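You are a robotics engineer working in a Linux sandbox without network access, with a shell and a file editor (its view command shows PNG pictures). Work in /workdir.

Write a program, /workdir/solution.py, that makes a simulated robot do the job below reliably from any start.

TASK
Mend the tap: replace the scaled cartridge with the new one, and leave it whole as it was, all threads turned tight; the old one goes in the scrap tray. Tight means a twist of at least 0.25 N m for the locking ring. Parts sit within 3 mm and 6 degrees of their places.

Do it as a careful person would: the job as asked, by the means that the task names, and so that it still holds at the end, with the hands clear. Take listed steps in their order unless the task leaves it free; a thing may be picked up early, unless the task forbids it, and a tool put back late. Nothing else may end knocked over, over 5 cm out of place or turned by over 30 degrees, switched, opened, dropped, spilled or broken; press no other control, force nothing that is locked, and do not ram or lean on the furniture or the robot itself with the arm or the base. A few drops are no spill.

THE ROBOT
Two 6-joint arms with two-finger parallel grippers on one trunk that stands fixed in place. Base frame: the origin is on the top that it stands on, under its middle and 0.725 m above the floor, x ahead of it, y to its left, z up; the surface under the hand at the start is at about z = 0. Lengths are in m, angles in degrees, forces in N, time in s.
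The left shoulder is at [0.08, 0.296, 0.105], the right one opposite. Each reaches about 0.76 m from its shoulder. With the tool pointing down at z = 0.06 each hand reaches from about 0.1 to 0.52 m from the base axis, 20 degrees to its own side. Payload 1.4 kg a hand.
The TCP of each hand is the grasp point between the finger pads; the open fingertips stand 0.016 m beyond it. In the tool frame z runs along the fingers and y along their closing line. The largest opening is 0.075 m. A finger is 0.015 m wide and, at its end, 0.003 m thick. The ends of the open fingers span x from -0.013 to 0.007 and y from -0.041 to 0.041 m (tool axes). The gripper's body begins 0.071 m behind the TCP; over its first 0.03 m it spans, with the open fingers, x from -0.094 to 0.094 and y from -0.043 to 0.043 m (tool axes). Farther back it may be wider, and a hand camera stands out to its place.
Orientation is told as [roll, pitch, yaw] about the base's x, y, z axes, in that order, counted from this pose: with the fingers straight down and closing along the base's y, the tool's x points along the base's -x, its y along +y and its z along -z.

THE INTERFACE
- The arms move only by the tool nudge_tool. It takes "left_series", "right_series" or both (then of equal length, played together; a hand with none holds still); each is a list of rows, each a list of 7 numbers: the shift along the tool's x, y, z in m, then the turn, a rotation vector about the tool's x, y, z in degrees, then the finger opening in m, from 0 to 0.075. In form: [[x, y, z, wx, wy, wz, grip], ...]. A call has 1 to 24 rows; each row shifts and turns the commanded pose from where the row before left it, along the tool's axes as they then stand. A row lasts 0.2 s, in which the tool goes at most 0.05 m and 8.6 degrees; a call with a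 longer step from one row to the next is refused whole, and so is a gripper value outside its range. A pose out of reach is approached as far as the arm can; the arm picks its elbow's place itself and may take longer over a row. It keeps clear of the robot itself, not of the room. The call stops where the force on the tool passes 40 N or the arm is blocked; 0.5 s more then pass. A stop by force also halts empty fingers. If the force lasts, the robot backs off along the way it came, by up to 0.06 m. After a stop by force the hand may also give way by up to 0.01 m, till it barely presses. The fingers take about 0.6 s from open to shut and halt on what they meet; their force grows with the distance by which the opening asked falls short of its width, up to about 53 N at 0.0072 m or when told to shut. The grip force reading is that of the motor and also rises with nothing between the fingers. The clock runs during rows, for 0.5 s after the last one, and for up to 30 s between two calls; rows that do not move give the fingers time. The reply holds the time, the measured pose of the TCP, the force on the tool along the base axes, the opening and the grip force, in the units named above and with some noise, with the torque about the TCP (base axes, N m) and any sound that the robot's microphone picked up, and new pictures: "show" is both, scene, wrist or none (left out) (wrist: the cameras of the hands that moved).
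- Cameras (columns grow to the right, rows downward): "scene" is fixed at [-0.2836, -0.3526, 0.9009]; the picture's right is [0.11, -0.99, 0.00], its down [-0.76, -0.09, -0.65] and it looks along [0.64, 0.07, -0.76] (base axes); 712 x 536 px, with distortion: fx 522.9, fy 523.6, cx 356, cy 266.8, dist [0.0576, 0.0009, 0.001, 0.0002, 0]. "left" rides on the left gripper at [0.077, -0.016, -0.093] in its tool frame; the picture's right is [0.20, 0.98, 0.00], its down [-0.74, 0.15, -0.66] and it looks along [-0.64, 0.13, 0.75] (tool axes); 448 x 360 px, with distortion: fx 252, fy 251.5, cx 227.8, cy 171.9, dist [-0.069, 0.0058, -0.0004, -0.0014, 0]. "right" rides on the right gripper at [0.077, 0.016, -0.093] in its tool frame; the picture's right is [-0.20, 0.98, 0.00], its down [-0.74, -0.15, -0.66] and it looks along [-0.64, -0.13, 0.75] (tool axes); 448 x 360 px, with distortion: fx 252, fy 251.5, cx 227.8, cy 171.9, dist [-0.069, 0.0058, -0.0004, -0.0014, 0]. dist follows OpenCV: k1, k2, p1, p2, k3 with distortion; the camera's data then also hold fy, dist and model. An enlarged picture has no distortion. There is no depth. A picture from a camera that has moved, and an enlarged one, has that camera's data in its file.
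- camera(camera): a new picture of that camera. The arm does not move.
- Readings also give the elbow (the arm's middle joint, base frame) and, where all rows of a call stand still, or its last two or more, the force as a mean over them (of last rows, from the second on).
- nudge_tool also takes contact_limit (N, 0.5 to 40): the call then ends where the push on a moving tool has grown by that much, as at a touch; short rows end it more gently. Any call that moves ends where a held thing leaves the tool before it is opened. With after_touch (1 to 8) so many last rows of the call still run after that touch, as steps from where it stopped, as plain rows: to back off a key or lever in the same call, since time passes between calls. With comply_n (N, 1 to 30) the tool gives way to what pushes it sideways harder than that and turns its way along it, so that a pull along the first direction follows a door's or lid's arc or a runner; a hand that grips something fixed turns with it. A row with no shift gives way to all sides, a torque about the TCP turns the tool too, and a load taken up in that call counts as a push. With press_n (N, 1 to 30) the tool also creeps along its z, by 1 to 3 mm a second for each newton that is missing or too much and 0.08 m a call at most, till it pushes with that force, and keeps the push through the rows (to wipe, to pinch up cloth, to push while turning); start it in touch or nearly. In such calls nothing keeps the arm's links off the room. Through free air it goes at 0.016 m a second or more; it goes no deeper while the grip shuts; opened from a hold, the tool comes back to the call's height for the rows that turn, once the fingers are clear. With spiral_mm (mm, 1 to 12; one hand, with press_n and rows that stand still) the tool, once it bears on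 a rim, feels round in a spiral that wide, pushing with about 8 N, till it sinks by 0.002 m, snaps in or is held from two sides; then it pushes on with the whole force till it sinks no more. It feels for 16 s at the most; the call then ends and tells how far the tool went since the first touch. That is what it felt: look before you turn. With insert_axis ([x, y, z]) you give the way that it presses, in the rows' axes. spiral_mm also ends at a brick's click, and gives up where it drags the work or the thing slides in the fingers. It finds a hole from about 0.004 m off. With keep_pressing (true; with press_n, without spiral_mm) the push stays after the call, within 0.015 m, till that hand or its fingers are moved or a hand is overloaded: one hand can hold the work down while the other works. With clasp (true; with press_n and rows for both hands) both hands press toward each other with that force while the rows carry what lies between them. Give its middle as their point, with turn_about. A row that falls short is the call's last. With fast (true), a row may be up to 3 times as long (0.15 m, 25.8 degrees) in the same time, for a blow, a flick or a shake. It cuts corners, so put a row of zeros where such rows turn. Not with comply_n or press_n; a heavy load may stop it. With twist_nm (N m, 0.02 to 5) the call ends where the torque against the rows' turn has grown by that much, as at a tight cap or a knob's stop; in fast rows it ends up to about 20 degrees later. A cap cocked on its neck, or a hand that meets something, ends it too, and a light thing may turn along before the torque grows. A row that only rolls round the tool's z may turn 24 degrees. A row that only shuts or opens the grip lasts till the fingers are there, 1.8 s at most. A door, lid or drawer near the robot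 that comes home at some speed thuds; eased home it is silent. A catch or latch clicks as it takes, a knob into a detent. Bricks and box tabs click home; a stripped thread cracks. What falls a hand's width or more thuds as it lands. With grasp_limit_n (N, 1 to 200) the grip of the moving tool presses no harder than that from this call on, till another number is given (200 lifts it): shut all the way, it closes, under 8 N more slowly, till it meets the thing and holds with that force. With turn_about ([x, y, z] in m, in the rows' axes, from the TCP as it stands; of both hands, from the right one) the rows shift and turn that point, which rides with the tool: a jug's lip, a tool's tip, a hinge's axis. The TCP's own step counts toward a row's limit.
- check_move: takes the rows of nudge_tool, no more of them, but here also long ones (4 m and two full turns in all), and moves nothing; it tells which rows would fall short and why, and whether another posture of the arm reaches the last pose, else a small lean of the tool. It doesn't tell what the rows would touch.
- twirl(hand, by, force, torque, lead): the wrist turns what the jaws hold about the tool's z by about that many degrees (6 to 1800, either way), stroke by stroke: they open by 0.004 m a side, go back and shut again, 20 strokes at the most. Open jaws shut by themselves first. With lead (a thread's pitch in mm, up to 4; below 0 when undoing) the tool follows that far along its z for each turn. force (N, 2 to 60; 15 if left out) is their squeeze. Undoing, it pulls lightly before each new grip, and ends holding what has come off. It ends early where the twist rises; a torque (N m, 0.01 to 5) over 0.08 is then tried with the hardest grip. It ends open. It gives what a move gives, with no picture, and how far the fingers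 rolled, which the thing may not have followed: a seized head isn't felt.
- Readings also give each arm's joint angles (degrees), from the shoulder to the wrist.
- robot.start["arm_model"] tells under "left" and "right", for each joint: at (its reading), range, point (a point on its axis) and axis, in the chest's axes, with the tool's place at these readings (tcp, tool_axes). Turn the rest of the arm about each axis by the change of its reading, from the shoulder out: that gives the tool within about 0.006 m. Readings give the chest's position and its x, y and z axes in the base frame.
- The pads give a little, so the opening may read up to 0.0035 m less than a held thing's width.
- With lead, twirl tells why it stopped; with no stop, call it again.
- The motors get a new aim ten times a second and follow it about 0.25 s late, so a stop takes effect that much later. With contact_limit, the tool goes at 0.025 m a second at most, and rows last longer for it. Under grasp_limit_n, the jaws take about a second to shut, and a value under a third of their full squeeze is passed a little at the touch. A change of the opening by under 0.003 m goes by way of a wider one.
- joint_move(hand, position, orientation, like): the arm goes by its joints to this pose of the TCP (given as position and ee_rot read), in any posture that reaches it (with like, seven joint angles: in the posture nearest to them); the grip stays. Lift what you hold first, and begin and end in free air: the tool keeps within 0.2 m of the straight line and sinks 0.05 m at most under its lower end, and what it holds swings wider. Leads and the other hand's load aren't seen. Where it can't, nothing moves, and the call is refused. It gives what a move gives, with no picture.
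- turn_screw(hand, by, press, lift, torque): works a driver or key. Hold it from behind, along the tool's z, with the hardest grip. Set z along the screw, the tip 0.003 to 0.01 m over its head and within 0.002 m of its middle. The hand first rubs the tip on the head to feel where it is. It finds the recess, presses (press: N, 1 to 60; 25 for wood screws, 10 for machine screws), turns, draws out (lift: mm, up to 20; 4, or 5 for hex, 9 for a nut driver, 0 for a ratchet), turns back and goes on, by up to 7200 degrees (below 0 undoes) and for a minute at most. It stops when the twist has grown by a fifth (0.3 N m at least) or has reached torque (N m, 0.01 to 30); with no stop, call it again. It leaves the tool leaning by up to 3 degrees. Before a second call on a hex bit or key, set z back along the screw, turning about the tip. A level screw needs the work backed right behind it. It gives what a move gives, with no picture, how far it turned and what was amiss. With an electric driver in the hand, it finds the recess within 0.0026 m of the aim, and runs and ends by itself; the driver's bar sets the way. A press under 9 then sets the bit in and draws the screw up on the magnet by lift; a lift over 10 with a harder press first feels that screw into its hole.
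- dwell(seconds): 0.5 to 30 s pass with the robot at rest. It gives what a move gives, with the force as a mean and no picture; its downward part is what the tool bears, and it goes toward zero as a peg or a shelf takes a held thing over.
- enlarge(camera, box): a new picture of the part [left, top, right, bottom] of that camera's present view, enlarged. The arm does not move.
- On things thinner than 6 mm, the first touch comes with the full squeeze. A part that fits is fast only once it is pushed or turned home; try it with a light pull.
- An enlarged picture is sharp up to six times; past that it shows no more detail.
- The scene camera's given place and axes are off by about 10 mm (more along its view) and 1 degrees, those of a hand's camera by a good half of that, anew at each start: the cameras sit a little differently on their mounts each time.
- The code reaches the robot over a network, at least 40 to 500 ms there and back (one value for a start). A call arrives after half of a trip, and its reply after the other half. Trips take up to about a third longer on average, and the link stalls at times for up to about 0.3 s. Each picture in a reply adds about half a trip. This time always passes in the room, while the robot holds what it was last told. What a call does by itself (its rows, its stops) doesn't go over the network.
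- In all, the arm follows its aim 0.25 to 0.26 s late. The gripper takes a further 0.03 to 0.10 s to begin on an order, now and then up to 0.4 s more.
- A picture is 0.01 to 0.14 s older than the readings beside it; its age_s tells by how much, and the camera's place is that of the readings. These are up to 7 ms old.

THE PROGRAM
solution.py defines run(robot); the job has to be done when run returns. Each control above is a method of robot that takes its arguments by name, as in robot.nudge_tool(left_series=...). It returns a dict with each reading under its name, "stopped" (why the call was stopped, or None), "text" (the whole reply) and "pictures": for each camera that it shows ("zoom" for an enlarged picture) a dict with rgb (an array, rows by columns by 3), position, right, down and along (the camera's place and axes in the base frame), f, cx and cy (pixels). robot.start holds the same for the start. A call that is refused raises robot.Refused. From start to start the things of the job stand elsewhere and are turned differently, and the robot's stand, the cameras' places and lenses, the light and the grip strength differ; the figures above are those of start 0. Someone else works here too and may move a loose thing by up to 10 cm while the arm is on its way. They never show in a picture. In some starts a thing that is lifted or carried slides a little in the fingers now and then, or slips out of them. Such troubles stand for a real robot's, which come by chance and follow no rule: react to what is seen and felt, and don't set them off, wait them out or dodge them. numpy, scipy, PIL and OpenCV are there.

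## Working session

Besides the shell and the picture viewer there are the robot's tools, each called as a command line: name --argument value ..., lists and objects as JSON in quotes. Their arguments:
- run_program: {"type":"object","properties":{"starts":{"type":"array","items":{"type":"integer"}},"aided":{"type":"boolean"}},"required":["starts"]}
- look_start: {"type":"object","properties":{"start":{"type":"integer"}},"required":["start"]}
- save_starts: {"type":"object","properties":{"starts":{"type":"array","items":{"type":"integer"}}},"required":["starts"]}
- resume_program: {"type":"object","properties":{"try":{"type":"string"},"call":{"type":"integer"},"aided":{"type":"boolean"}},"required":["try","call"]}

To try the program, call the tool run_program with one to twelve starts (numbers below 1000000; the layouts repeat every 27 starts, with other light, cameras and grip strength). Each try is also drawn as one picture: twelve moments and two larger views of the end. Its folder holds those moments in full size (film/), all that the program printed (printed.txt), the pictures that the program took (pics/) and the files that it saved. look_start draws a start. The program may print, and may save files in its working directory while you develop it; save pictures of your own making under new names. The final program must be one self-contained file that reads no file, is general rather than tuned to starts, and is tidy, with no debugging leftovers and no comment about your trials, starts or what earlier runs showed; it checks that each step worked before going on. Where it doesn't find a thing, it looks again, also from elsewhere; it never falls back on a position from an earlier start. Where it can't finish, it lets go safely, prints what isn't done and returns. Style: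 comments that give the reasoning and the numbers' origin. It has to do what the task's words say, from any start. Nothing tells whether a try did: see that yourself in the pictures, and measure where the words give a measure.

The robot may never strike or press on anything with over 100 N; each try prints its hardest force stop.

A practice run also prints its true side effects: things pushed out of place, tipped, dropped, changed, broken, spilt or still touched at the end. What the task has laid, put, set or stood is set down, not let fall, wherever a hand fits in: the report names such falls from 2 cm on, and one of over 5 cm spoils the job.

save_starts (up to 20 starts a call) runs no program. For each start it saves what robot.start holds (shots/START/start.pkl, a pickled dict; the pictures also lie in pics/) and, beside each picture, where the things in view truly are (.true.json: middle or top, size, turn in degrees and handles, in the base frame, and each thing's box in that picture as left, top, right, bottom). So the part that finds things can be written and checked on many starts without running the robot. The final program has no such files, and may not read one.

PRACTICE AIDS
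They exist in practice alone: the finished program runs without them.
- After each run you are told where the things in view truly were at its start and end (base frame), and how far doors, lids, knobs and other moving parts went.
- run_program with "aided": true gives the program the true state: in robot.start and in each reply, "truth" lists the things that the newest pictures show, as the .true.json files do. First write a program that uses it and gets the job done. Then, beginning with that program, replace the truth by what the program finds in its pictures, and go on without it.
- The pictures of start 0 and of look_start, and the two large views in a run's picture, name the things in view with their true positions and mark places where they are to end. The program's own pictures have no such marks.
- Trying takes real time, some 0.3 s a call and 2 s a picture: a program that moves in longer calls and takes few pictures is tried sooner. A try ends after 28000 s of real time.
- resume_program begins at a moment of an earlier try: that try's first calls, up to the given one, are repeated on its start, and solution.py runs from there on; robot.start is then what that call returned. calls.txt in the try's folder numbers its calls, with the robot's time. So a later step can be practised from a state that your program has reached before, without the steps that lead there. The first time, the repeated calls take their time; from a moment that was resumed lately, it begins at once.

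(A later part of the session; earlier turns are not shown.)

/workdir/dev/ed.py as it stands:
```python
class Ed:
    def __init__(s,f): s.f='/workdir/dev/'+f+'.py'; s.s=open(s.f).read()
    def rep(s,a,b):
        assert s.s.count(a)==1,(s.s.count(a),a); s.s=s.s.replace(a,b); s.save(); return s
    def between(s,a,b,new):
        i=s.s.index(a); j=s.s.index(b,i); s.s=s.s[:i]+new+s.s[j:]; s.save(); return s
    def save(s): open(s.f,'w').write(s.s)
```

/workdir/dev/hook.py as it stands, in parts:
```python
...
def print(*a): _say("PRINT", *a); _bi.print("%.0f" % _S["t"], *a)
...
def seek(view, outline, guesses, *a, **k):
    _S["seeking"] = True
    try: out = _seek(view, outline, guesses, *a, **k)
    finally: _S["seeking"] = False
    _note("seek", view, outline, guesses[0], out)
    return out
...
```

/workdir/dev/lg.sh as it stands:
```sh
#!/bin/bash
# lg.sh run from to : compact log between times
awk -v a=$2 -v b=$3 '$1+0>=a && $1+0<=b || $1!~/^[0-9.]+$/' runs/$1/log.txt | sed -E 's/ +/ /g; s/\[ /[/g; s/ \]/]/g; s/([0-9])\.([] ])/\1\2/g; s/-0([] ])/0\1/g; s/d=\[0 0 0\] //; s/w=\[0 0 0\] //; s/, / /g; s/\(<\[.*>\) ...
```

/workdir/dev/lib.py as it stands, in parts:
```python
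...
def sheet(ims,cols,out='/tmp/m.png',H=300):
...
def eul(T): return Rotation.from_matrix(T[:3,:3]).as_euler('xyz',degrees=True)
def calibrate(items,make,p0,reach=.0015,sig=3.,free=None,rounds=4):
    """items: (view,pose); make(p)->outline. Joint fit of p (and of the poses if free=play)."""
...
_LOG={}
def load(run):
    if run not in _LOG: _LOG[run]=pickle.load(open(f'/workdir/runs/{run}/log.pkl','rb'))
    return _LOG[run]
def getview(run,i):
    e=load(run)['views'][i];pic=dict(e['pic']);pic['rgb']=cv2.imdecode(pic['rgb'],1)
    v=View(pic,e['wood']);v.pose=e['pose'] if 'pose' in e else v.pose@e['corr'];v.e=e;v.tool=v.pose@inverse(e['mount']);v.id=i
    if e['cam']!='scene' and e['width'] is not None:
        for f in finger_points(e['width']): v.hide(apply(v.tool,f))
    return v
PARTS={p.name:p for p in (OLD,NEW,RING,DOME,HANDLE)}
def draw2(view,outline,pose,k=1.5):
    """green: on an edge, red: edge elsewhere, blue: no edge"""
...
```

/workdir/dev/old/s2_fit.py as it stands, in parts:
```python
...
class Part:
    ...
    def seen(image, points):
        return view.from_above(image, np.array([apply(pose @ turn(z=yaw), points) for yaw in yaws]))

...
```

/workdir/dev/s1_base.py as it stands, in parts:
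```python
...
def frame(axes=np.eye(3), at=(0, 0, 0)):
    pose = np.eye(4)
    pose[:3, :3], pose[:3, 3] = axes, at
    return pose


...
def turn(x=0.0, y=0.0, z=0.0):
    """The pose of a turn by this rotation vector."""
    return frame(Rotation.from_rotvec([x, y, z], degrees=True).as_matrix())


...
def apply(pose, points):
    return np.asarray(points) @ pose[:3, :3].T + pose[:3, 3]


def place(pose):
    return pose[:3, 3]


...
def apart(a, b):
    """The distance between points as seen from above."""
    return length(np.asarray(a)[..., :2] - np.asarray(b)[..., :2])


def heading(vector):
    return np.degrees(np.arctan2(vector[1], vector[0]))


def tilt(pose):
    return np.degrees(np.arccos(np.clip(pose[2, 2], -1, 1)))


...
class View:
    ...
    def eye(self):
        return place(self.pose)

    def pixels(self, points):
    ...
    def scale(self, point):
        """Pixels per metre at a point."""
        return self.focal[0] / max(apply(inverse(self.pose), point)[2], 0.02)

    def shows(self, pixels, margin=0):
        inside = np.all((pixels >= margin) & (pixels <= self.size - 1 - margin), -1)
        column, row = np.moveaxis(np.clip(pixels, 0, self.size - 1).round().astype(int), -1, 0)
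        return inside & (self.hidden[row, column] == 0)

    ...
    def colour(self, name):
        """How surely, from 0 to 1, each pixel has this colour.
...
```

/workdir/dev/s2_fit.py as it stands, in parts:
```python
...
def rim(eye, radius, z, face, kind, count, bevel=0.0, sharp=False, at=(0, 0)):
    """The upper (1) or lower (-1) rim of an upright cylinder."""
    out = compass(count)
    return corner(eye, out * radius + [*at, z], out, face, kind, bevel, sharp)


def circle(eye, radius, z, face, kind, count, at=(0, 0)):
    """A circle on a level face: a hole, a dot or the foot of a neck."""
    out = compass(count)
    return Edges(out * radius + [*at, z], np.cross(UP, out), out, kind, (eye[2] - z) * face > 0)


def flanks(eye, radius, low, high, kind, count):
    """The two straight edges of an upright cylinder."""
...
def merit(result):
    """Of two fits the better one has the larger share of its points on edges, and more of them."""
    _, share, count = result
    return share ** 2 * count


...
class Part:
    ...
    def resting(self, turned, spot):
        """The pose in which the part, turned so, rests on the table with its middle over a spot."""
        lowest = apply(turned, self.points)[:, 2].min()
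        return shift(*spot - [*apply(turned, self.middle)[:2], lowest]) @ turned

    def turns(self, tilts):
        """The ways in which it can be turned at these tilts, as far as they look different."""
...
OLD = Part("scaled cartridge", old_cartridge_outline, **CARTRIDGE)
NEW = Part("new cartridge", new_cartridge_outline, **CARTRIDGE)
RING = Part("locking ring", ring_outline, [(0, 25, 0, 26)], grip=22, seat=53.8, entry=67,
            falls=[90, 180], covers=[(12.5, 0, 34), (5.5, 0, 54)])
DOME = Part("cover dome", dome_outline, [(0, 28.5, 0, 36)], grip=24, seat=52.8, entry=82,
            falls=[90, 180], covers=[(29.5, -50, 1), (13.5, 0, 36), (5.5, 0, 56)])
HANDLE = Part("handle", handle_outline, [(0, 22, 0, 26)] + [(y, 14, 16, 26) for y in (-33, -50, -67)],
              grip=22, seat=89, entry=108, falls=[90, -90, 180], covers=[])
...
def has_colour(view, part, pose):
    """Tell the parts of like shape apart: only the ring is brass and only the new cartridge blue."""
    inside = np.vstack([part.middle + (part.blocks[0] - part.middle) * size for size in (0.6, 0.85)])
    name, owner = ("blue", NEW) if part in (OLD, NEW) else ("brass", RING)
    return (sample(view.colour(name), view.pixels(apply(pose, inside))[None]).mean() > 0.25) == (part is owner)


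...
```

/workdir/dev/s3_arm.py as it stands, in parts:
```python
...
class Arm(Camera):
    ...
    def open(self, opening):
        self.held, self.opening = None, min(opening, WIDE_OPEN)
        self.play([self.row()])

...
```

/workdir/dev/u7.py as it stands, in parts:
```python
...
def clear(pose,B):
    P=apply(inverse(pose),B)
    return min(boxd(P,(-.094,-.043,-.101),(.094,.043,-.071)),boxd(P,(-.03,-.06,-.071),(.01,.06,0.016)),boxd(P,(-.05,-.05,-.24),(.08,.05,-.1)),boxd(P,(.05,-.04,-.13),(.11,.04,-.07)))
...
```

View /tmp/m.png

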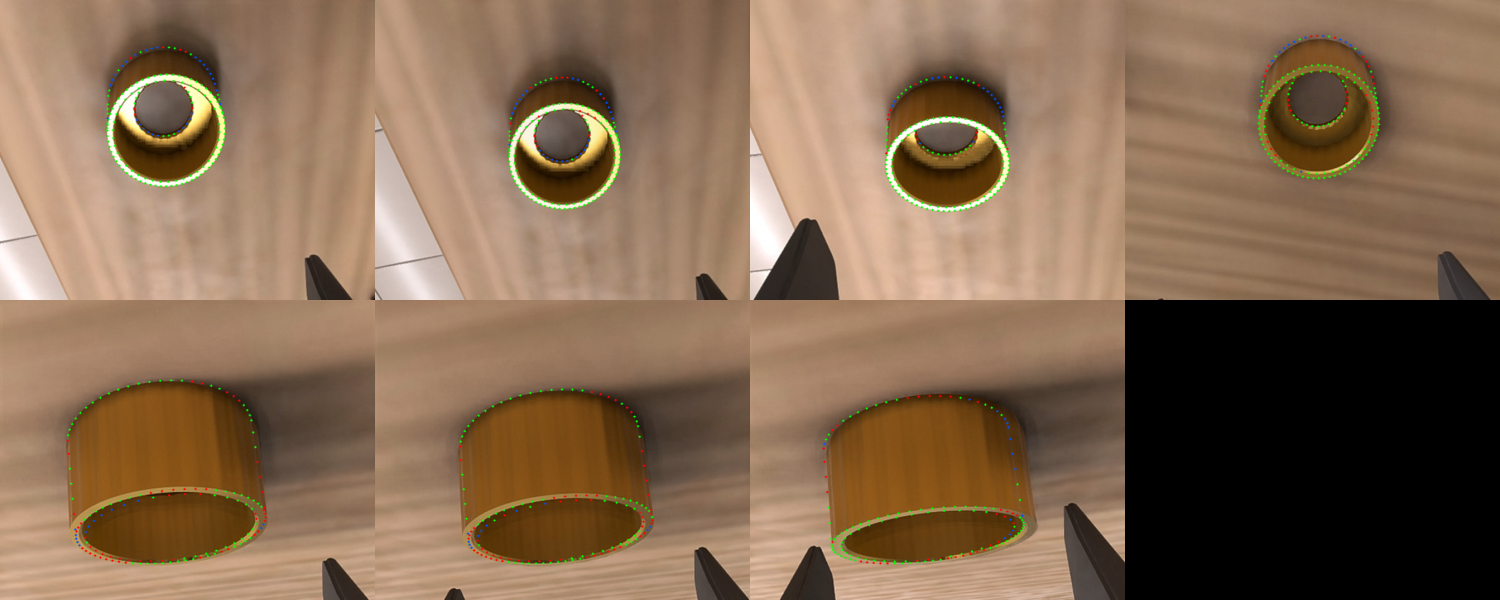

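```bash
cd /workdir; python3 - <<'E'
exec(open('dev/ed.py').read())
e=Ed('s2_fit')
e.between('def ring_outline(eye):','def handle_outline','''def bore_outline(eye, radius, depth):
    """A cup as seen from below: its bore, and through that the hole in its top."""
    hole = circle(eye, 13, depth, -1, "any", 32)
    hole.seen &= apart(hole.points + (eye - hole.points) * depth / (depth - eye[2] + 1e-9), (0, 0)) < radius - 1
    return [circle(eye, radius, 0, -1, "any", 40), hole]


def ring_outline(eye):
    return [rim(eye, 25, 26, 1, "any", 64, sharp=True), rim(eye, 25, 0, -1, "any", 64, sharp=True),
            flanks(eye, 25, 2, 23, "any", 6), circle(eye, 13, 26, 1, "any", 40), *bore_outline(eye, 22.65, 23.4)]


def dome_outline(eye):
    return [rim(eye, 28.5, 33.15, 1, "any", 64, 4.15), rim(eye, 28.5, 0, -1, "any", 64, sharp=True),
            flanks(eye, 28.5, 2, 29, "any", 6), circle(eye, 13, 35.4, 1, "any", 40), *bore_outline(eye, 26, 33.5)]


''')
E
cat > dev/u13.py <<'E'
exec(open('/workdir/dev/lib.py').read())
ims=[]
for run,vs in (('017_start33',(33,34,35,175,176)),('017_start40',(142,143)),('017_start42',(23,24,25)),('017_start57',(135,136))):
    for i in vs:
        v=getview(run,i);t=v.e['truth']['cover dome'];spot=np.array([*t['centre'][:2],0])
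        g=DOME.resting(turn(y=180),spot)
        r=seek(v,dome_outline,[g],(.021,.021,.012),[.008]*3+[4,4,4],cell=.003);print(run,i,r[1:],place(r[0])*1000,eul(r[0]))
        ims.append(draw2(v,dome_outline,r[0]))
sheet(ims,4,H=280)
E
python3 dev/u13.py
```

```text
017_start33 33 (np.float64(0.788135593220339), np.int64(93)) [ 309.6 -323.6   37.4] [179.3   1.7 180. ]
017_start33 34 (np.float64(0.7365269461077845), np.int64(123)) [ 309.7 -323.6   37.7] [179.    0.7 180. ]
017_start33 35 (np.float64(0.7291666666666666), np.int64(105)) [ 308.2 -324.9   37.3] [ 178.9   -0.2 -180. ]
017_start33 175 (np.float64(0.7300613496932515), np.int64(119)) [ 193.8 -188.7   40. ] [ 177.7   -0.1 -180. ]
017_start33 176 (np.float64(0.7083333333333334), np.int64(102)) [ 191.6 -191.7   35.7] [178.8  -2.1 179.9]
017_start40 142 (np.float64(0.625), np.int64(100)) [ 319.1 -379.2   36.8] [178.    0.2 180. ]
017_start40 143 (np.float64(0.6923076923076923), np.int64(99)) [ 314.5 -382.2   37. ] [178.2   0.4 180. ]
017_start42 23 (np.float64(0.7738095238095238), np.int64(130)) [ 259.2 -460.1   37.9] [-179.9    1.5 -180. ]
017_start42 24 (np.float64(0.7013888888888888), np.int64(101)) [ 256.  -461.7   36.7] [ 179.8   -0.5 -180. ]
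017_start42 25 (np.float64(0.6944444444444444), np.int64(100)) [ 255.6 -461.6   36.7] [ 179.7   -0.5 -180. ]
017_start57 135 (np.float64(0.6481481481481481), np.int64(105)) [ 340.1 -230.9   43.5] [-179.9    4.2  180. ]
017_start57 136 (np.float64(0.5972222222222222), np.int64(86)) [ 331.4 -234.    47.4] [-179.8    2.  -180. ]
```

View /tmp/m.png

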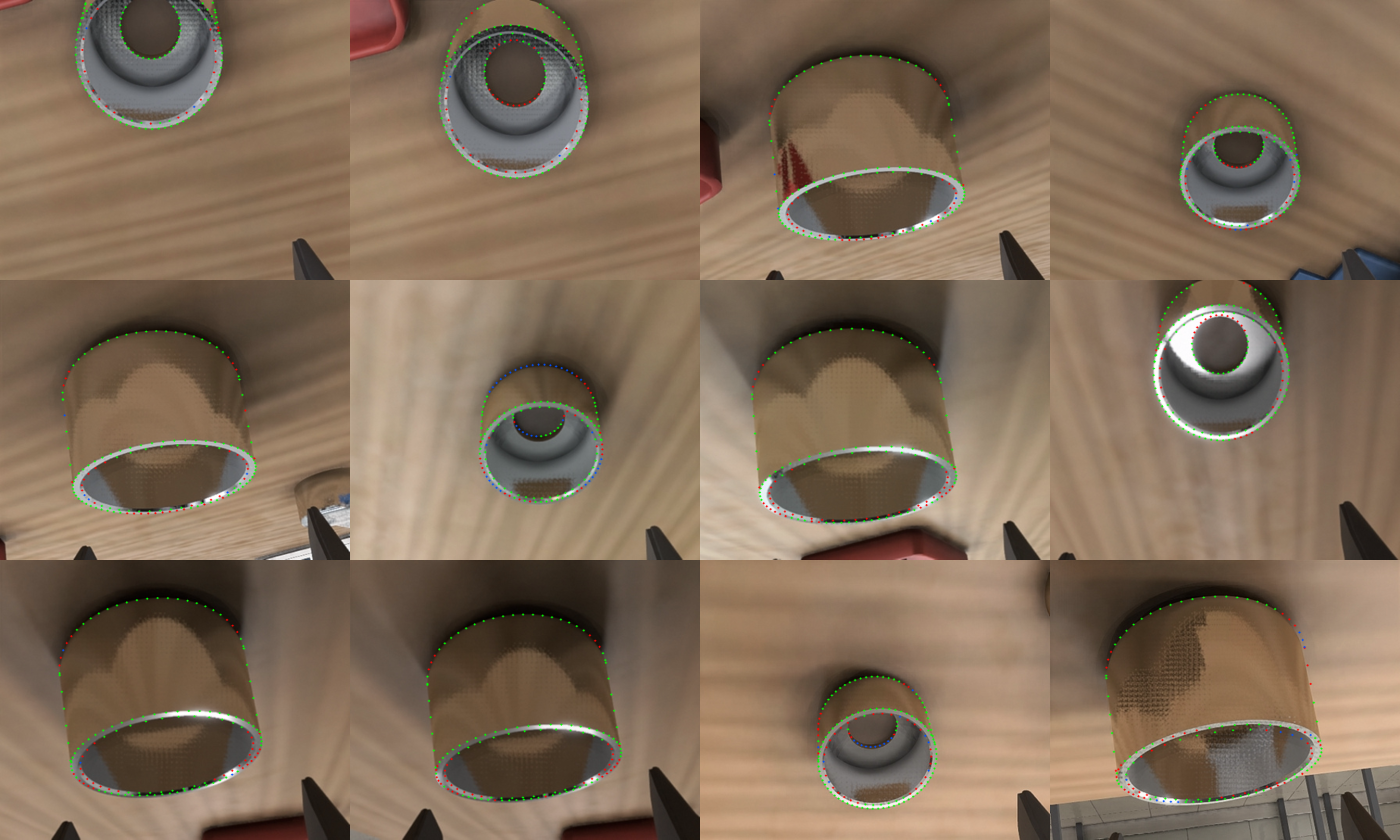

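```bash
cd /workdir; cat > dev/u13.py <<'E'
exec(open('/workdir/dev/lib.py').read())
items=[]
def make(p):
    def o(eye): return [rim(eye, 28.5, 33.15, 1, "any", 64, 4.15), rim(eye, 28.5, 0, -1, "any", 64, sharp=True), flanks(eye, 28.5, 2, 29, "any", 6), *bore_outline(eye, p[0], p[1])]
    return o
for run,vs in (('017_start33',(33,34,35,175,176)),('017_start40',(142,143)),('017_start42',(23,24,25)),('017_start57',(135,136))):
    for i in vs:
        v=getview(run,i);t=v.e['truth']['cover dome'];spot=np.array([*t['centre'][:2],0])
        r=seek(v,dome_outline,[DOME.resting(turn(y=180),spot)],(.021,.021,.012),[.008]*3+[4,4,4],cell=.003);items.append((v,r[0]))
calibrate(items,make,[25.6,33.5],free=[.003]*3+[2,2,2])
E
python3 dev/u13.py
cat > dev/u14.py <<'E'
# labelled see_loose views: (run, view, part, spot guess, true centre or None)
exec(open('/workdir/dev/lib.py').read())
import os,collections
NAME={'handle':'tap handle'}
OUT={'new_cartridge':NEW,'old_cartridge':OLD,'ring':RING,'dome':DOME,'handle':HANDLE}
rows=[]
for run in sorted(os.listdir('/workdir/runs')):
    if run[:3] not in ('015','016','017'): continue
    L=load(run);seen=set()
    for f in L['fits']:
        e=L['views'][f['v']]
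        if not f['where'] or f['where'][-1]!='see_loose' or f['v'] in seen: continue
        seen.add(f['v']);p=OUT[f['name'][:-8]]
        spot=apply(f['guess'],p.middle)*[1,1,0]
        t=(e['truth'] or {}).get(NAME.get(p.name,p.name))
        rows.append(dict(run=run,v=f['v'],part=p.name,spot=spot,truth=t,cam=e['cam'],sag=e.get('sag')))
    _LOG.pop(run)
pickle.dump(rows,open('/workdir/dev/loose.pkl','wb'))
print(len(rows),collections.Counter((r['part'],r['cam']=='scene',r['truth'] is not None and 'centre' in r['truth'] and bool(apart(r['truth']['centre'],r['spot'])<.05)) for r in rows))
E
python3 dev/u14.py
```

```text
[25.72, 32.69] med 0.180
[25.82, 32.28] med 0.166
[25.86, 32.09] med 0.163
[25.89, 32.02] med 0.115
sd [0.07, 0.25]
2831 Counter({('handle', False, False): 673, ('handle', True, False): 531, ('cover dome', False, False): 464, ('scaled cartridge', False, False): 195, ('scaled cartridge', True, False): 179, ('cover dome', True, False): 123, ('handle', False, True): 116, ('handle', True, True): 95, ('cover dome', False, True): 85, ('new cartridge', False, True): 67, ('locking ring', False, False): 61, ('new cartridge', True, False): 60, ('locking ring', False, True): 57, ('scaled cartridge', False, True): 43, ('new cartridge', True, True): 33, ('new cartridge', False, False): 22, ('locking ring', True, True): 10, ('locking ring', True, False): 7, ('scaled cartridge', True, True): 6, ('cover dome', True, True): 4})
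```

```bash
cd /workdir; sed -i 's/bore_outline(eye, 26, 33.5)/bore_outline(eye, 25.9, 32)/' dev/s2_fit.py
cat > dev/u15.py <<'E'
exec(open('/workdir/dev/lib.py').read())
cv2.setNumThreads(1)
rows=pickle.load(open('/workdir/dev/loose.pkl','rb'));k=int(sys.argv[1]);seen=set();out=[];last=None
runs=sorted({r['run'] for r in rows})[k::2]
for r in rows:
    if r['run'] not in runs: continue
    if r['run']!=last: _LOG.clear();last=r['run']
    e=load(r['run'])['views'][r['v']]
    key=(r['run'],r['part'],tuple(np.round(place(e['pose'])/.03)),tuple(np.round(r['spot']/.02)))
    if key in seen: continue
    seen.add(key);v=getview(r['run'],r['v']);part=PARTS[r['part']];spot=r['spot']
    level=np.eye(4)
    if r['cam']!='scene' and r['sag'] is not None:
        base=np.array([.06,-.3 if r['cam']=='right' else .3,0]);level=turn(*apply(turn(z=heading(spot-base)),r['sag']))
    def best(tilts, play):
        guesses = [part.resting(level @ turned, spot) for turned in part.turns(tilts)]
        return seek(v, part.outline, guesses, (0.03, 0.03, 0), [0.008] * 3 + play, level, 0.003)
    r['level']=level;r['up']=best([0],[2.5,2.5,4]);r['down']=best(part.falls,[2.5,2.5,8]) if r['up'][1]<.8 else None
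    out.append(r)
pickle.dump(out,open(f'/workdir/dev/loose{k}.pkl','wb'));print(len(out))
E
export OMP_NUM_THREADS=1 OPENBLAS_NUM_THREADS=1; time (python3 dev/u15.py 0 & python3 dev/u15.py 1; wait)
```

```text
Traceback (most recent call last):
  File "/workdir/dev/u15.py", line 9, in <module>
    key=(r['run'],r['part'],tuple(np.round(place(e['pose'])/.03)),tuple(np.round(r['spot']/.02)))
                                                 ~^^^^^^^^
KeyError: 'pose'
Traceback (most recent call last):
  File "/workdir/dev/u15.py", line 9, in <module>
    key=(r['run'],r['part'],tuple(np.round(place(e['pose'])/.03)),tuple(np.round(r['spot']/.02)))
                                                 ~^^^^^^^^
KeyError: 'pose'

real	0m0.668s
user	0m1.021s
sys	0m0.183s
```

```bash
cd /workdir; sed -i "s/np.round(place(e\['pose'\])\/.03)/np.round(np.array(e['pic']['position'])\/.03)/" dev/u15.py; export OMP_NUM_THREADS=1 OPENBLAS_NUM_THREADS=1; time (python3 dev/u15.py 0 & python3 dev/u15.py 1; wait)
```

```text
Still running in the background as job /tmp/bash_jobs.1000/6f687fa9e32d (pid 5620).
```

```bash
cd /workdir; grep -n "PRINT" runs/017_start45/log.txt | cut -c1-150 | head -30; grep -n "PRINT" runs/017_start33/log.txt | cut -c1-150
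```

```text
58:  45.4   PRINT TEST tilted drop handle 0 74 0.079
61:  49.7 PRINT Trouble: test drop handle.
298: 250.4   PRINT TEST natural drop locking ring 9 24
300: 257.3 PRINT Trouble: the locking ring slipped.
385: 313.1 PRINT Trouble: the right hand was stopped: stopped in row 2 (right hand): the force on the tool passed its limit at 43 N (the readings are 
482: 379.4   PRINT TEST natural drop scaled cartridge 6 12
484: 384.3 PRINT Trouble: the scaled cartridge slipped.
772: 609.7 PRINT Trouble: the scaled cartridge was not found.
1060: 846.0 PRINT Trouble: the scaled cartridge was not found.
1347:1086.4 PRINT Trouble: the scaled cartridge was not found.
1382:1130.6   PRINT TEST natural drop new cartridge 10 13
1384:1135.7 PRINT Trouble: the new cartridge slipped.
1990:1629.8 PRINT Not done: scrap the scaled cartridge.
59:  32.4   PRINT TEST natural drop handle 2 9
61:  36.2 PRINT Trouble: the handle slipped.
162: 104.9   PRINT TEST tilted drop cover dome 0 80 0.095
165: 108.7 PRINT Trouble: test drop cover dome.
483: 335.5   PRINT TEST tilted drop new cartridge 45 77 0.097
486: 339.3 PRINT Trouble: test drop new cartridge.
1280: 862.2 PRINT Trouble: the hands cannot get at the cover dome.
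1612:1045.2 PRINT Trouble: the handle is not where it was.
1661:1073.1 PRINT Trouble: the hand cannot bring the handle to its seat.
1726:1105.9 PRINT Trouble: the hand cannot bring the handle to its seat.
1795:1139.5 PRINT Trouble: the hand cannot bring the handle to its seat.
1831:1157.9 PRINT Not done: refit the handle.
```

```bash
cd /workdir; dev/lg.sh 017_start45 257 314 200 | grep -v "^ *[0-9.]* seek v" | tail -42; grep -n "seek v.* ring 0.[5-9]" runs/017_start45/log.txt | awk '$2>257 && $2<314' | tail -6 | cut -c1-220
```

```text
 257.3 #150 r 24r d=[-69 16.2 -11.4] w=[13.6 8.5 125.4] g=70 -> p=[414.4 -141 173.2] e=[-0.1 -11.3 24.4] F=[-4.8 -1.7 -3.2] Tz=0.0 o=69.9 heard: thud
 257.3 PRINT Trouble: the locking ring slipped.
 257.3 RECOVER locking ring
 260.9 #151 r 5r g=0 -> p=[416.1 -140.6 173.4] e=[0.1 -11.1 24.1] F=[0.7 0.1 -0.4] Tz=-0.01 o=0.1
 262.3 #152 r 1r g=64 -> p=[415.2 -141 172.3] e=[0.0 -10.8 24.2] F=[-1.2 -0.3 -1.2] Tz=0.0 o=63.9
 263.6 #153 r 2r g=64 -> p=[415.2 -141 172.3] e=[0.0 -10.8 24.2] F=[-1.5 -1.9 0.0] Tz=-0.01 o=63.9
 263.6 STRIP locking ring
 263.6 FETCH right locking ring
 263.6 LOCATE right locking ring
 263.6 HOVER right [416.1 -140.6 0]
 265.1 #155 r 2r d=[59.4 0.1 -3.7] w=[0 0.8 0] g=64 -> p=[362.1 -164.1 166] e=[0.1 -10.1 24.1] F=[-0.7 0.2 -0.3] Tz=0.0 o=63.9
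 265.1 CALIBRATE
 265.1 SEE_LOOSE right locking ring
 265.1 = False
 265.1 SEARCH locking ring
 265.1 SEE_LOOSE scene locking ring
 265.1 = False
 265.1 LOOKOUT right 0
 287.1 #172 r 8r d=[153.7 -76 -28.5] w=[5.1 -3.9 23.6] g=64 -> p=[239.9 -301.4 164.7] e=[-0.2 -13.8 0.1] F=[-0.8 0.3 1.3] Tz=0.01 o=63.9
 287.1 CALIBRATE
 287.1 SEE_LOOSE right locking ring
 287.1 HOVER right [231.3 -147 0]
 297.8 #181 r 8r d=[17.2 132.5 -4.1] w=[-8.9 3.8 -40.7] g=64 -> p=[187.2 -186 163.9] e=[0.1 -10.8 41.4] F=[-0.4 1.5 -1.4] Tz=-0.02 o=63.9
 297.8 CALIBRATE
 297.8 SEE_LOOSE right locking ring
 297.8 CHOOSE right locking ring <[240 -135.4 -0.4][0.7 -0.4 0]> 
 297.8 = <[0 0 22][-180 0 -120]>
 297.8 PICK_UP right locking ring <[0 0 22][-180 0 -120]>
 301.1 #185 r 1r g=65 -> p=[186.1 -187 163.7] e=[0.1 -10.4 41.7] F=[-0.5 0.2 0.3] Tz=0.0 o=64.9
 303.5 #186 r 8r d=[-56.8 -16.4 126.1] w=[-3.1 9.1 -18.3] g=65 -> p=[240.7 -134.1 51.8] e=[-0.5 -1.3 60.0] F=[0.1 0.1 2.7] Tz=-0.01 o=64.9
 303.5 TRACK_LOOSE right locking ring
 305.3 #188 r 1r d=[5.4 -2 2.2] w=[-0.9 0.5 0] g=65 -> p=[240.3 -139.6 48.8] e=[0.3 -0.3 59.9] F=[-1.4 -0.3 0.0] Tz=-0.03 o=64.9
 305.3 TRACK_LOOSE right locking ring
 307.1 #190 r 1r d=[1.6 0.8 13.9] w=[-0.1 -0.2 -0.1] g=65 -> p=[242.5 -134.4 42.1] e=[0.6 -2.9 60.0] F=[0.3 0.4 7.5] Tz=0.0 o=64.9
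 308.1 #191 r 1r d=[7.5 0.1 6.8] w=[0.2 2.4 0] g=65 -> p=[241.5 -135 41.8] e=[0.5 -2.6 60.4] F=[-2.3 -2.9 10.8] Tz=0.02 o=64.9
 308.1 TRACK_LOOSE right locking ring
 310.1 #193 r 2r d=[7.1 -0.3 21.2] w=[0.3 2.2 0.4] g=65 -> p=[243.7 -132.8 36] e=[0.5 -3.6 60.4] F=[-4.3 -5.6 22.9] Tz=0.07 o=64.8
 311.1 #194 r 1r d=[10.3 0.5 15] w=[0.4 3.2 0.4] g=65 -> p=[241.5 -132.9 33.5] e=[0.7 -3.7 60.5] F=[-4.5 -8.4 32.1] Tz=0.22 o=64.9
 311.1 TRACK_LOOSE right locking ring
 313.1 #196 r 2r d=[12.1 -0.4 17.3] w=[0.5 4.3 0.5] g=65 -> p=[241.8 -130 38.6] e=[1.7 -5.0 60.4] F=[-1.8 -0.8 4.7] Tz=0.01 o=64.8 stops so far: 1 the hardest at 43 N STOP2
 313.1 PRINT Trouble: the right hand was stopped: STOP2
 313.1 RECOVER locking ring
358: 287.1      seek v70 ring 0.81/42 moved [-28.9 -17.5  -5.4][-1.6  0.3  0. ] -> <[ 231.4 -147.1   -5.6][-0.4 -0.6 -0. ]>
364: 297.8     seek v72 ring 0.90/131 moved [ 8.5 11.3 -1.5][-0.6  0.5 -0. ] -> <[ 240.  -135.4   -0.4][ 0.7 -0.4 -0. ]>
372: 303.5     seek v73 ring 0.85/121 moved [-0.3 -4.1 -0.4][0.2 0.4 0. ] -> <[ 239.7 -139.4   -0.8][ 0.8 -0.1  0. ]>
375: 305.3     seek v74 ring 0.85/120 moved [-1.  -0.9 -0.2][-0.3  0.2  0. ] -> <[ 238.8 -140.3   -1.1][0.6 0.1 0. ]>
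379: 308.1     seek v75 ring 0.85/120 moved [-0.2 -0.1 -0.5][-0.2 -0.2 -0. ] -> <[ 238.5 -140.4   -1.6][ 0.4 -0.1  0. ]>
383: 311.1     seek v76 ring 0.88/125 moved [-2.6 -2.6 -4.7][-0.8  0.5  0. ] -> <[ 235.9 -143.    -6.3][-0.4  0.5  0. ]>
```

```bash
cd /workdir; python3 - <<'E'
exec(open('/workdir/dev/lib.py').read())
v=getview('017_start45',75);tap=v.e['tap'];print(v.e['stack'].keys())
print('stem top in tool frame mm',apply(inverse(v.tool)@tap,[0,0,.108])*1000)
E
dev/lg.sh 017_start33 1045 1074 200 | grep -v "^ *[0-9.]* seek v" | tail -30
```

```text
dict_keys(['scaled cartridge'])
stem top in tool frame mm [-95.1  19.3 -65.4]
1049.1 FETCH right handle .
1049.1 LOCATE right handle
1049.1 HOVER right [351.8 -151.5 0]
1051.2 #875 r 7r d=[55.1 -20.6 -61.9] w=[-2.9 -9 -22.2] g=59 -> p=[297.4 -178.9 165.9] e=[0.6 -9.9 26.2] F=[-0.2 -1.4 -0.9] Tz=-0.04 o=58.7
1051.2 CALIBRATE
1051.2 SEE_LOOSE right handle
1051.2 HOVER right [408.9 -97 0]
1057.8 #880 r 3r d=[-75.2 14.7 14.3] w=[-0.1 -0.1 -3.9] g=59 -> p=[357 -126 167] e=[-0.1 -10.4 30.5] F=[-3.9 -3.6 -2.5] Tz=-0.03 o=58.7
1057.8 CALIBRATE
1057.8 SEE_LOOSE right handle
1057.8 CHOOSE right handle <[408.2 -97.4 0.2][0.7 -2 103.8]> 
1057.8 = <[0 0 22][180 0 75]>
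1057.8 PICK_UP right handle <[0 0 22][180 0 75]>
1061.9 #884 r 1r g=59 -> p=[357.5 -125.8 167.3] e=[-0.1 -10.5 30.5] F=[-2.3 -1.5 -0.9] Tz=-0.02 o=58.7
1064.3 #885 r 9r d=[-38.4 19.8 125.8] w=[3.7 10.2 31.9] g=59 -> p=[407.3 -99.6 54.8] e=[1.1 0.8 -1.0] F=[-0.2 -0.1 0.5] Tz=-0.02 o=58.7
1064.3 TRACK_LOOSE right handle
1065.9 #887 r 1r d=[-3.5 -3.3 2.5] w=[-0.7 0.4 1.3] g=59 -> p=[409.8 -103.9 50.3] e=[1.7 1.7 -2.1] F=[-6.1 -1.6 -0.7] Tz=0.04 o=58.7
1065.9 TRACK_LOOSE right handle
1067.3 #889 r 1r d=[-1.1 0.2 12.8] w=[-0.3 -0.5 0.1] g=59 -> p=[412.7 -102.1 37.4] e=[2.3 1.0 -2.2] F=[4.2 3.0 -0.4] Tz=0.06 o=58.7
1067.3 TRACK_LOOSE right handle
1068.8 #891 r 1r d=[1.6 -2 13.3] w=[0.2 0.1 -0.1] g=59 -> p=[411.5 -103.9 24.2] e=[2.2 1.0 -2.3] F=[4.7 1.9 0.9] Tz=-0.01 o=58.7
1068.8 TRACK_LOOSE right handle
1071.0 #893 r 1r g=0 gl30 -> p=[410.4 -103.8 23.2] e=[2.1 1.2 -2.2] F=[-0.2 -0.8 -0.2] Tz=0.02 o=43.1
1072.3 #894 r 4r d=[0.5 0.9 -25] g=0 -> p=[409.7 -104.1 40.7] e=[1.8 1.8 -2.2] F=[-1.1 -0.6 -2.1] Tz=-0.02 o=43.1
1073.1 #895 r 1r d=[-0.5 0.6 -7.5] w=[-0.3 -0.6 0] g=0 -> p=[409 -103.3 45.6] e=[1.8 1.7 -2.1] F=[-5.0 -2.4 -2.8] Tz=0.01 o=43.1
1073.1 fit v284 handle 0.64/39 [-0.4 -0.9 1.2][0 0.1 -0.1] -> <[408.5 -102.8 24.8][1.2 -2.1 103.2]>
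1073.1 PUT_ON handle
1073.1 CHOOSE right handle <[271.6 -48.3 91.7][-1.3 1.8 -89.9]> (<[-0.4 -0.1 21.2][179.7 0 74.6]>)
1073.1 PRINT Trouble: the hand cannot bring the handle to its seat.
1073.1 RECOVER handle
```

```bash
cd /workdir; cat /tmp/bash_jobs.1000/6f687fa9e32d/stdout; cat > dev/u16.py <<'E'
exec(open('/workdir/dev/lib.py').read())
R=sum([pickle.load(open(f'/workdir/dev/loose{k}.pkl','rb')) for k in (0,1)],[]);R.sort(key=lambda r:r['run']);last=None;out=[]
def feats(view,part,pose):
    mask=np.zeros_like(view.hidden)
    for b in part.blocks: cv2.fillConvexPoly(mask,cv2.convexHull(np.clip(view.pixels(apply(pose,b)),-9999,9999).round().astype(np.int32)),1)
    d=ndimage.distance_transform_edt(mask==0)/view.scale(place(pose))
    g=np.maximum(view.colour('wood'),view.colour('red'));f={}
    for n,(a,b) in dict(near=(.001,.005),far=(.002,.012)).items():
        band=(d>a)&(d<b)&(view.hidden==0);f[n]=g[band].mean() if band.any() else 0
    f['inside']=g[mask>0].mean() if mask.any() else 0
    f['vis']=view.shows(view.pixels(apply(pose,part.points))).mean()
    true=inverse(r['level'])@frame(pose[:3,:3]);f['dz']=apply(pose,part.points)[:,2].min();f['tilt']=tilt(true)
    return f
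for r in R:
    found=r['up']
    if r['down'] is not None and merit(r['down'])>1.3*merit(found): found=r['down']
    pose,share,count=found;part=PARTS[r['part']]
    if share<.35 or count<20: continue
    if r['run']!=last: _LOG.clear();last=r['run']
    v=getview(r['run'],r['v']);t=r['truth'];r.update(pose=pose,share=share,count=count,colour=has_colour(v,part,pose),**feats(v,part,pose))
    mid=apply(pose,(part.points.min(0)+part.points.max(0))/2)
    r['err']=apart(mid,t['centre']) if t and 'centre' in t else 1
    r['ok']=r['err']<(.04 if r['cam']=='scene' else .025);r['ttilt']=t.get('tilt',0) if t else None
    out.append(r)
pickle.dump(out,open('/workdir/dev/loose_f.pkl','wb'))
E
time python3 dev/u16.py; python3 - <<'E'
import pickle,numpy as np
R=pickle.load(open('/workdir/dev/loose_f.pkl','rb'))
acc=[r for r in R if r['share']>.5 and r['count']>35 and r['colour']]
print(len(R),len(acc),sum(r['ok'] for r in acc))
f=lambda r:f"{r['run']} v{r['v']} {r['part'][:8]} {r['cam'][0]} {r['share']:.2f}/{r['count']} near {r['near']:.2f} far {r['far']:.2f} in {r['inside']:.2f} vis {r['vis']:.2f} dz {r['dz']*1000:.0f} tilt {r['tilt']:.0f}/{r['ttilt']} err {r['err']*1000:.0f}"
print('FALSE');[print(f(r)) for r in acc if not r['ok']]
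print('TRUE low ground');[print(f(r)) for r in acc if r['ok'] and (r['near']<.7 or r['far']<.7)]
print('TRUE wrong tilt');[print(f(r)) for r in acc if r['ok'] and abs(r['tilt']-r['ttilt'])>25]
E
```

```text
576
875
612 363 256
FALSE
015_start12 v174 handle l 0.57/50 near 0.92 far 0.93 in 0.82 vis 1.00 dz 2 tilt 180/0 err 450
015_start12 v192 handle l 0.69/59 near 0.91 far 0.92 in 0.81 vis 1.00 dz -0 tilt 179/0 err 457
015_start12 v210 handle l 0.66/57 near 0.91 far 0.93 in 0.81 vis 1.00 dz -2 tilt 179/0 err 459
015_start12 v244 handle s 0.63/46 near 0.02 far 0.14 in 0.00 vis 1.00 dz 2 tilt 90/0 err 733
015_start12 v324 handle l 0.51/36 near 0.50 far 0.52 in 0.24 vis 0.93 dz 5 tilt 178/0 err 528
015_start18 v151 handle r 0.56/45 near 0.14 far 0.33 in 0.01 vis 1.00 dz -1 tilt 89/90 err 244
015_start18 v181 handle r 0.52/48 near 0.04 far 0.18 in 0.00 vis 1.00 dz 6 tilt 91/90 err 242
015_start18 v199 handle r 0.66/41 near 0.15 far 0.22 in 0.00 vis 1.00 dz 1 tilt 91/90 err 553
015_start18 v245 handle l 0.94/44 near 0.04 far 0.20 in 0.00 vis 0.88 dz 2 tilt 92/90 err 930
015_start18 v277 handle r 0.55/52 near 0.03 far 0.17 in 0.00 vis 1.00 dz 5 tilt 92/90 err 231
015_start18 v279 handle r 0.59/47 near 0.18 far 0.38 in 0.02 vis 1.00 dz 3 tilt 91/90 err 230
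015_start18 v328 handle r 0.72/38 near 0.20 far 0.25 in 0.02 vis 1.00 dz 1 tilt 89/90 err 548
015_start18 v372 handle l 0.67/46 near 0.11 far 0.20 in 0.00 vis 1.00 dz 2 tilt 89/90 err 924
015_start18 v373 handle l 0.69/47 near 0.04 far 0.12 in 0.00 vis 1.00 dz 1 tilt 92/90 err 931
015_start18 v407 handle r 0.53/42 near 0.30 far 0.43 in 0.03 vis 1.00 dz 1 tilt 91/90 err 225
015_start18 v861 handle l 0.68/46 near 0.14 far 0.22 in 0.01 vis 1.00 dz 3 tilt 89/90 err 919
015_start18 v930 handle r 0.70/38 near 0.22 far 0.26 in 0.03 vis 1.00 dz 1 tilt 89/90 err 547
015_start24 v192 handle r 0.57/61 near 0.90 far 0.96 in 0.19 vis 1.00 dz -2 tilt 1/0 err 25
015_start8 v61 new cart r 0.94/101 near 1.00 far 1.00 in 0.03 vis 1.00 dz -4 tilt 4/0 err 30
016_start27 v54 new cart r 0.52/57 near 0.80 far 0.95 in 0.08 vis 1.00 dz 6 tilt 0/0 err 34
016_start27 v58 new cart r 0.94/95 near 1.00 far 1.00 in 0.03 vis 0.90 dz 15 tilt 1/0 err 35
016_start27 v71 locking  r 0.90/131 near 0.98 far 0.98 in 0.02 vis 1.00 dz 4 tilt 2/0 err 27
016_start27 v106 handle r 0.73/79 near 1.00 far 1.00 in 0.29 vis 1.00 dz 10 tilt 1/0 err 30
016_start31 v17 new cart s 0.77/83 near 1.00 far 1.00 in 0.02 vis 1.00 dz 4 tilt 2/0 err 40
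016_start38 v78 new cart r 0.94/101 near 0.89 far 0.85 in 0.05 vis 1.00 dz 9 tilt 1/0 err 28
016_start51 v52 scaled c r 0.63/69 near 0.99 far 1.00 in 0.49 vis 1.00 dz 11 tilt 1/0 err 36
016_start51 v65 new cart r 0.95/103 near 1.00 far 1.00 in 0.03 vis 0.99 dz 13 tilt 1/0 err 35
017_start32 v42 cover do s 0.75/111 near 0.11 far 0.15 in 0.17 vis 1.00 dz 2 tilt 85/22 err 200
017_start32 v52 cover do s 0.72/106 near 0.00 far 0.00 in 0.00 vis 1.00 dz 0 tilt 87/22 err 183
017_start32 v62 cover do s 0.74/110 near 0.00 far 0.00 in 0.00 vis 1.00 dz 0 tilt 86/22 err 156
017_start32 v63 cover do s 0.74/110 near 0.45 far 0.54 in 0.15 vis 1.00 dz 0 tilt 88/22 err 247
017_start32 v83 cover do s 0.72/106 near 0.00 far 0.00 in 0.00 vis 1.00 dz 0 tilt 87/22 err 232
017_start32 v94 cover do s 0.79/116 near 0.44 far 0.51 in 0.09 vis 1.00 dz -1 tilt 89/22 err 291
017_start32 v104 cover do s 0.69/102 near 0.00 far 0.00 in 0.00 vis 1.00 dz 0 tilt 88/22 err 301
017_start32 v114 cover do s 0.54/80 near 0.13 far 0.14 in 0.00 vis 1.00 dz 0 tilt 90/22 err 317
017_start34 v15 new cart s 0.98/106 near 1.00 far 1.00 in 0.02 vis 1.00 dz 10 tilt 1/0 err 45
017_start34 v30 handle r 0.71/47 near 0.21 far 0.35 in 0.00 vis 1.00 dz -2 tilt 91/90 err 337
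017_start34 v32 handle r 0.68/48 near 0.38 far 0.39 in 0.05 vis 1.00 dz -1 tilt 90/90 err 352
017_start34 v106 cover do s 0.53/79 near 0.71 far 0.72 in 0.60 vis 1.00 dz -2 tilt 91/38 err 77
017_start35 v82 handle s 0.53/42 near 0.37 far 0.38 in 0.07 vis 1.00 dz 1 tilt 90/90 err 298
017_start35 v95 handle s 0.58/45 near 0.39 far 0.41 in 0.06 vis 1.00 dz 0 tilt 91/90 err 255
017_start35 v103 handle s 0.57/43 near 0.38 far 0.41 in 0.06 vis 1.00 dz 2 tilt 93/90 err 233
017_start35 v110 handle r 0.67/44 near 0.31 far 0.33 in 0.18 vis 1.00 dz -3 tilt 90/90 err 378
017_start35 v113 handle r 0.68/47 near 0.21 far 0.25 in 0.03 vis 1.00 dz 0 tilt 90/90 err 433
017_start35 v115 handle r 0.69/46 near 0.00 far 0.00 in 0.00 vis 1.00 dz -5 tilt 90/90 err 460
017_start35 v127 handle s 0.60/44 near 0.00 far 0.08 in 0.00 vis 1.00 dz 1 tilt 91/90 err 516
017_start35 v137 handle s 0.60/44 near 0.07 far 0.16 in 0.00 vis 1.00 dz 1 tilt 91/90 err 528
017_start35 v147 handle s 0.68/50 near 0.00 far 0.00 in 0.00 vis 1.00 dz 1 tilt 90/90 err 559
017_start35 v159 handle s 0.58/44 near 0.30 far 0.34 in 0.04 vis 1.00 dz 1 tilt 89/90 err 346
017_start35 v170 handle r 0.66/45 near 0.08 far 0.19 in 0.00 vis 1.00 dz -2 tilt 90/90 err 441
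017_start35 v172 handle r 0.67/45 near 0.04 far 0.17 in 0.00 vis 1.00 dz -0 tilt 90/90 err 444
017_start35 v209 handle r 0.70/47 near 0.07 far 0.18 in 0.00 vis 1.00 dz -2 tilt 91/90 err 426
017_start41 v28 cover do r 0.64/94 near 0.26 far 0.30 in 0.10 vis 1.00 dz 1 tilt 88/90 err 674
017_start41 v30 cover do r 0.81/104 near 0.30 far 0.35 in 0.00 vis 0.90 dz -1 tilt 88/90 err 677
017_start41 v36 cover do l 0.51/38 near 0.61 far 0.72 in 0.64 vis 1.00 dz 0 tilt 90/90 err 533
017_start41 v38 cover do l 0.72/106 near 0.64 far 0.60 in 0.55 vis 1.00 dz -2 tilt 91/90 err 592
017_start41 v42 cover do l 0.66/97 near 0.02 far 0.07 in 0.00 vis 1.00 dz 3 tilt 91/90 err 596
017_start41 v44 cover do l 0.51/38 near 0.04 far 0.11 in 0.00 vis 1.00 dz -3 tilt 91/90 err 595
017_start41 v45 cover do l 0.51/75 near 0.13 far 0.18 in 0.01 vis 1.00 dz -0 tilt 89/90 err 602
017_start41 v57 cover do s 0.70/104 near 0.34 far 0.33 in 0.02 vis 1.00 dz 0 tilt 88/None err 1000
017_start41 v67 cover do s 0.63/92 near 0.25 far 0.24 in 0.03 vis 1.00 dz -1 tilt 87/None err 1000
017_start41 v113 cover do r 0.79/115 near 0.35 far 0.47 in 0.00 vis 1.00 dz 1 tilt 88/None err 1000
017_start41 v115 cover do r 0.62/90 near 0.33 far 0.39 in 0.00 vis 1.00 dz -4 tilt 89/None err 1000
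017_start41 v124 cover do r 0.73/107 near 0.34 far 0.36 in 0.00 vis 1.00 dz -0 tilt 91/None err 1000
017_start41 v128 cover do r 0.73/108 near 0.32 far 0.34 in 0.00 vis 1.00 dz 1 tilt 91/None err 1000
017_start42 v177 cover do r 0.97/104 near 0.02 far 0.07 in 0.04 vis 0.50 dz -0 tilt 82/90 err 235
017_start42 v179 cover do r 0.75/109 near 0.06 far 0.28 in 0.00 vis 1.00 dz 1 tilt 84/90 err 200
017_start42 v190 cover do s 0.73/108 near 0.50 far 0.49 in 0.56 vis 1.00 dz -1 tilt 85/90 err 267
017_start42 v200 cover do s 0.73/108 near 0.50 far 0.49 in 0.57 vis 1.00 dz -2 tilt 85/90 err 238
017_start42 v216 cover do l 0.54/67 near 0.52 far 0.54 in 0.21 vis 0.67 dz -0 tilt 89/90 err 507
017_start42 v223 cover do l 0.64/81 near 0.49 far 0.48 in 0.53 vis 0.73 dz 0 tilt 89/90 err 525
017_start42 v225 cover do l 0.66/91 near 0.42 far 0.49 in 0.25 vis 1.00 dz -1 tilt 88/90 err 542
017_start42 v233 cover do s 0.70/104 near 0.00 far 0.03 in 0.00 vis 1.00 dz 0 tilt 84/90 err 572
017_start42 v241 cover do s 0.70/104 near 0.00 far 0.00 in 0.00 vis 1.00 dz 0 tilt 84/90 err 597
017_start42 v243 cover do r 0.61/89 near 0.20 far 0.22 in 0.23 vis 1.00 dz 1 tilt 89/90 err 581
017_start42 v245 cover do l 0.73/107 near 0.28 far 0.31 in 0.13 vis 1.00 dz 1 tilt 88/90 err 552
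017_start42 v258 cover do s 0.74/109 near 0.28 far 0.27 in 0.29 vis 1.00 dz -2 tilt 96/90 err 494
017_start42 v259 cover do s 0.71/104 near 0.22 far 0.22 in 0.00 vis 1.00 dz -0 tilt 84/90 err 414
017_start42 v268 cover do s 0.70/104 near 0.18 far 0.19 in 0.00 vis 1.00 dz -0 tilt 84/90 err 438
017_start42 v274 cover do l 0.68/100 near 0.35 far 0.37 in 0.23 vis 1.00 dz 1 tilt 88/90 err 537
017_start42 v276 cover do l 0.72/101 near 0.20 far 0.28 in 0.03 vis 1.00 dz -1 tilt 88/90 err 564
017_start42 v283 cover do s 0.70/104 near 0.01 far 0.03 in 0.00 vis 1.00 dz 0 tilt 84/90 err 567
017_start42 v292 cover do l 0.51/39 near 0.31 far 0.33 in 0.07 vis 1.00 dz 2 tilt 89/90 err 464
017_start42 v298 cover do l 0.66/96 near 0.31 far 0.33 in 0.13 vis 1.00 dz 2 tilt 88/90 err 541
017_start42 v300 cover do l 0.71/104 near 0.28 far 0.31 in 0.13 vis 1.00 dz -0 tilt 88/90 err 556
017_start46 v30 cover do s 0.71/105 near 0.32 far 0.35 in 0.01 vis 1.00 dz -0 tilt 90/39 err 194
017_start46 v40 cover do s 0.71/104 near 0.22 far 0.31 in 0.00 vis 1.00 dz -0 tilt 89/39 err 199
017_start46 v50 cover do s 0.73/107 near 0.20 far 0.33 in 0.00 vis 1.00 dz 0 tilt 89/39 err 198
017_start46 v113 cover do s 0.54/80 near 0.06 far 0.10 in 0.06 vis 1.00 dz -1 tilt 88/39 err 262
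017_start46 v123 cover do s 0.51/76 near 0.05 far 0.09 in 0.06 vis 1.00 dz -0 tilt 89/39 err 261
017_start46 v126 cover do l 0.55/41 near 0.61 far 0.74 in 0.19 vis 0.67 dz 0 tilt 90/39 err 34
017_start46 v153 cover do r 0.55/81 near 0.23 far 0.27 in 0.05 vis 1.00 dz -1 tilt 91/39 err 731
017_start46 v164 cover do s 0.63/93 near 0.03 far 0.02 in 0.10 vis 1.00 dz -1 tilt 90/39 err 691
017_start46 v165 cover do s 0.54/79 near 0.67 far 0.63 in 0.92 vis 1.00 dz 1 tilt 89/39 err 726
017_start46 v169 cover do s 0.51/76 near 0.15 far 0.18 in 0.06 vis 1.00 dz 2 tilt 91/39 err 392
017_start46 v181 cover do s 0.72/107 near 0.14 far 0.20 in 0.02 vis 1.00 dz 0 tilt 90/39 err 804
017_start46 v191 cover do s 0.72/107 near 0.19 far 0.24 in 0.05 vis 1.00 dz -1 tilt 90/39 err 801
017_start46 v205 cover do r 0.65/96 near 0.12 far 0.19 in 0.00 vis 1.00 dz 1 tilt 92/39 err 743
017_start46 v207 cover do r 0.71/104 near 0.01 far 0.08 in 0.00 vis 1.00 dz -1 tilt 91/39 err 773
017_start46 v222 cover do s 0.70/104 near 0.33 far 0.37 in 0.02 vis 1.00 dz 0 tilt 90/39 err 361
017_start46 v233 cover do s 0.67/99 near 0.01 far 0.03 in 0.00 vis 1.00 dz -1 tilt 89/39 err 327
017_start46 v243 cover do s 0.69/102 near 0.03 far 0.03 in 0.00 vis 1.00 dz 2 tilt 90/39 err 312
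017_start48 v23 cover do r 0.62/76 near 0.00 far 0.11 in 0.00 vis 0.85 dz -3 tilt 92/90 err 355
017_start48 v54 cover do s 0.55/81 near 0.14 far 0.19 in 0.13 vis 1.00 dz -2 tilt 89/90 err 616
017_start48 v58 cover do r 0.73/107 near 0.38 far 0.37 in 0.53 vis 1.00 dz -1 tilt 90/90 err 499
017_start48 v147 cover do s 0.70/104 near 0.38 far 0.36 in 0.37 vis 1.00 dz -1 tilt 91/90 err 557
017_start48 v160 cover do s 0.74/110 near 0.14 far 0.15 in 0.06 vis 1.00 dz 2 tilt 91/90 err 611
TRUE low ground
016_start51 v7 new cart s 0.68/74 near 0.67 far 0.63 in 0.04 vis 1.00 dz -9 tilt 0/0 err 15
017_start40 v34 cover do r 0.57/82 near 0.49 far 0.52 in 0.27 vis 1.00 dz 1 tilt 91/90 err 7
017_start40 v36 cover do r 0.59/86 near 0.53 far 0.57 in 0.29 vis 1.00 dz 5 tilt 90/90 err 8
017_start45 v70 locking  r 0.81/42 near 0.70 far 0.64 in 0.05 vis 0.40 dz -6 tilt 2/0 err 6
TRUE wrong tilt
real	0m19.789s
user	0m17.407s
sys	0m1.869s
```

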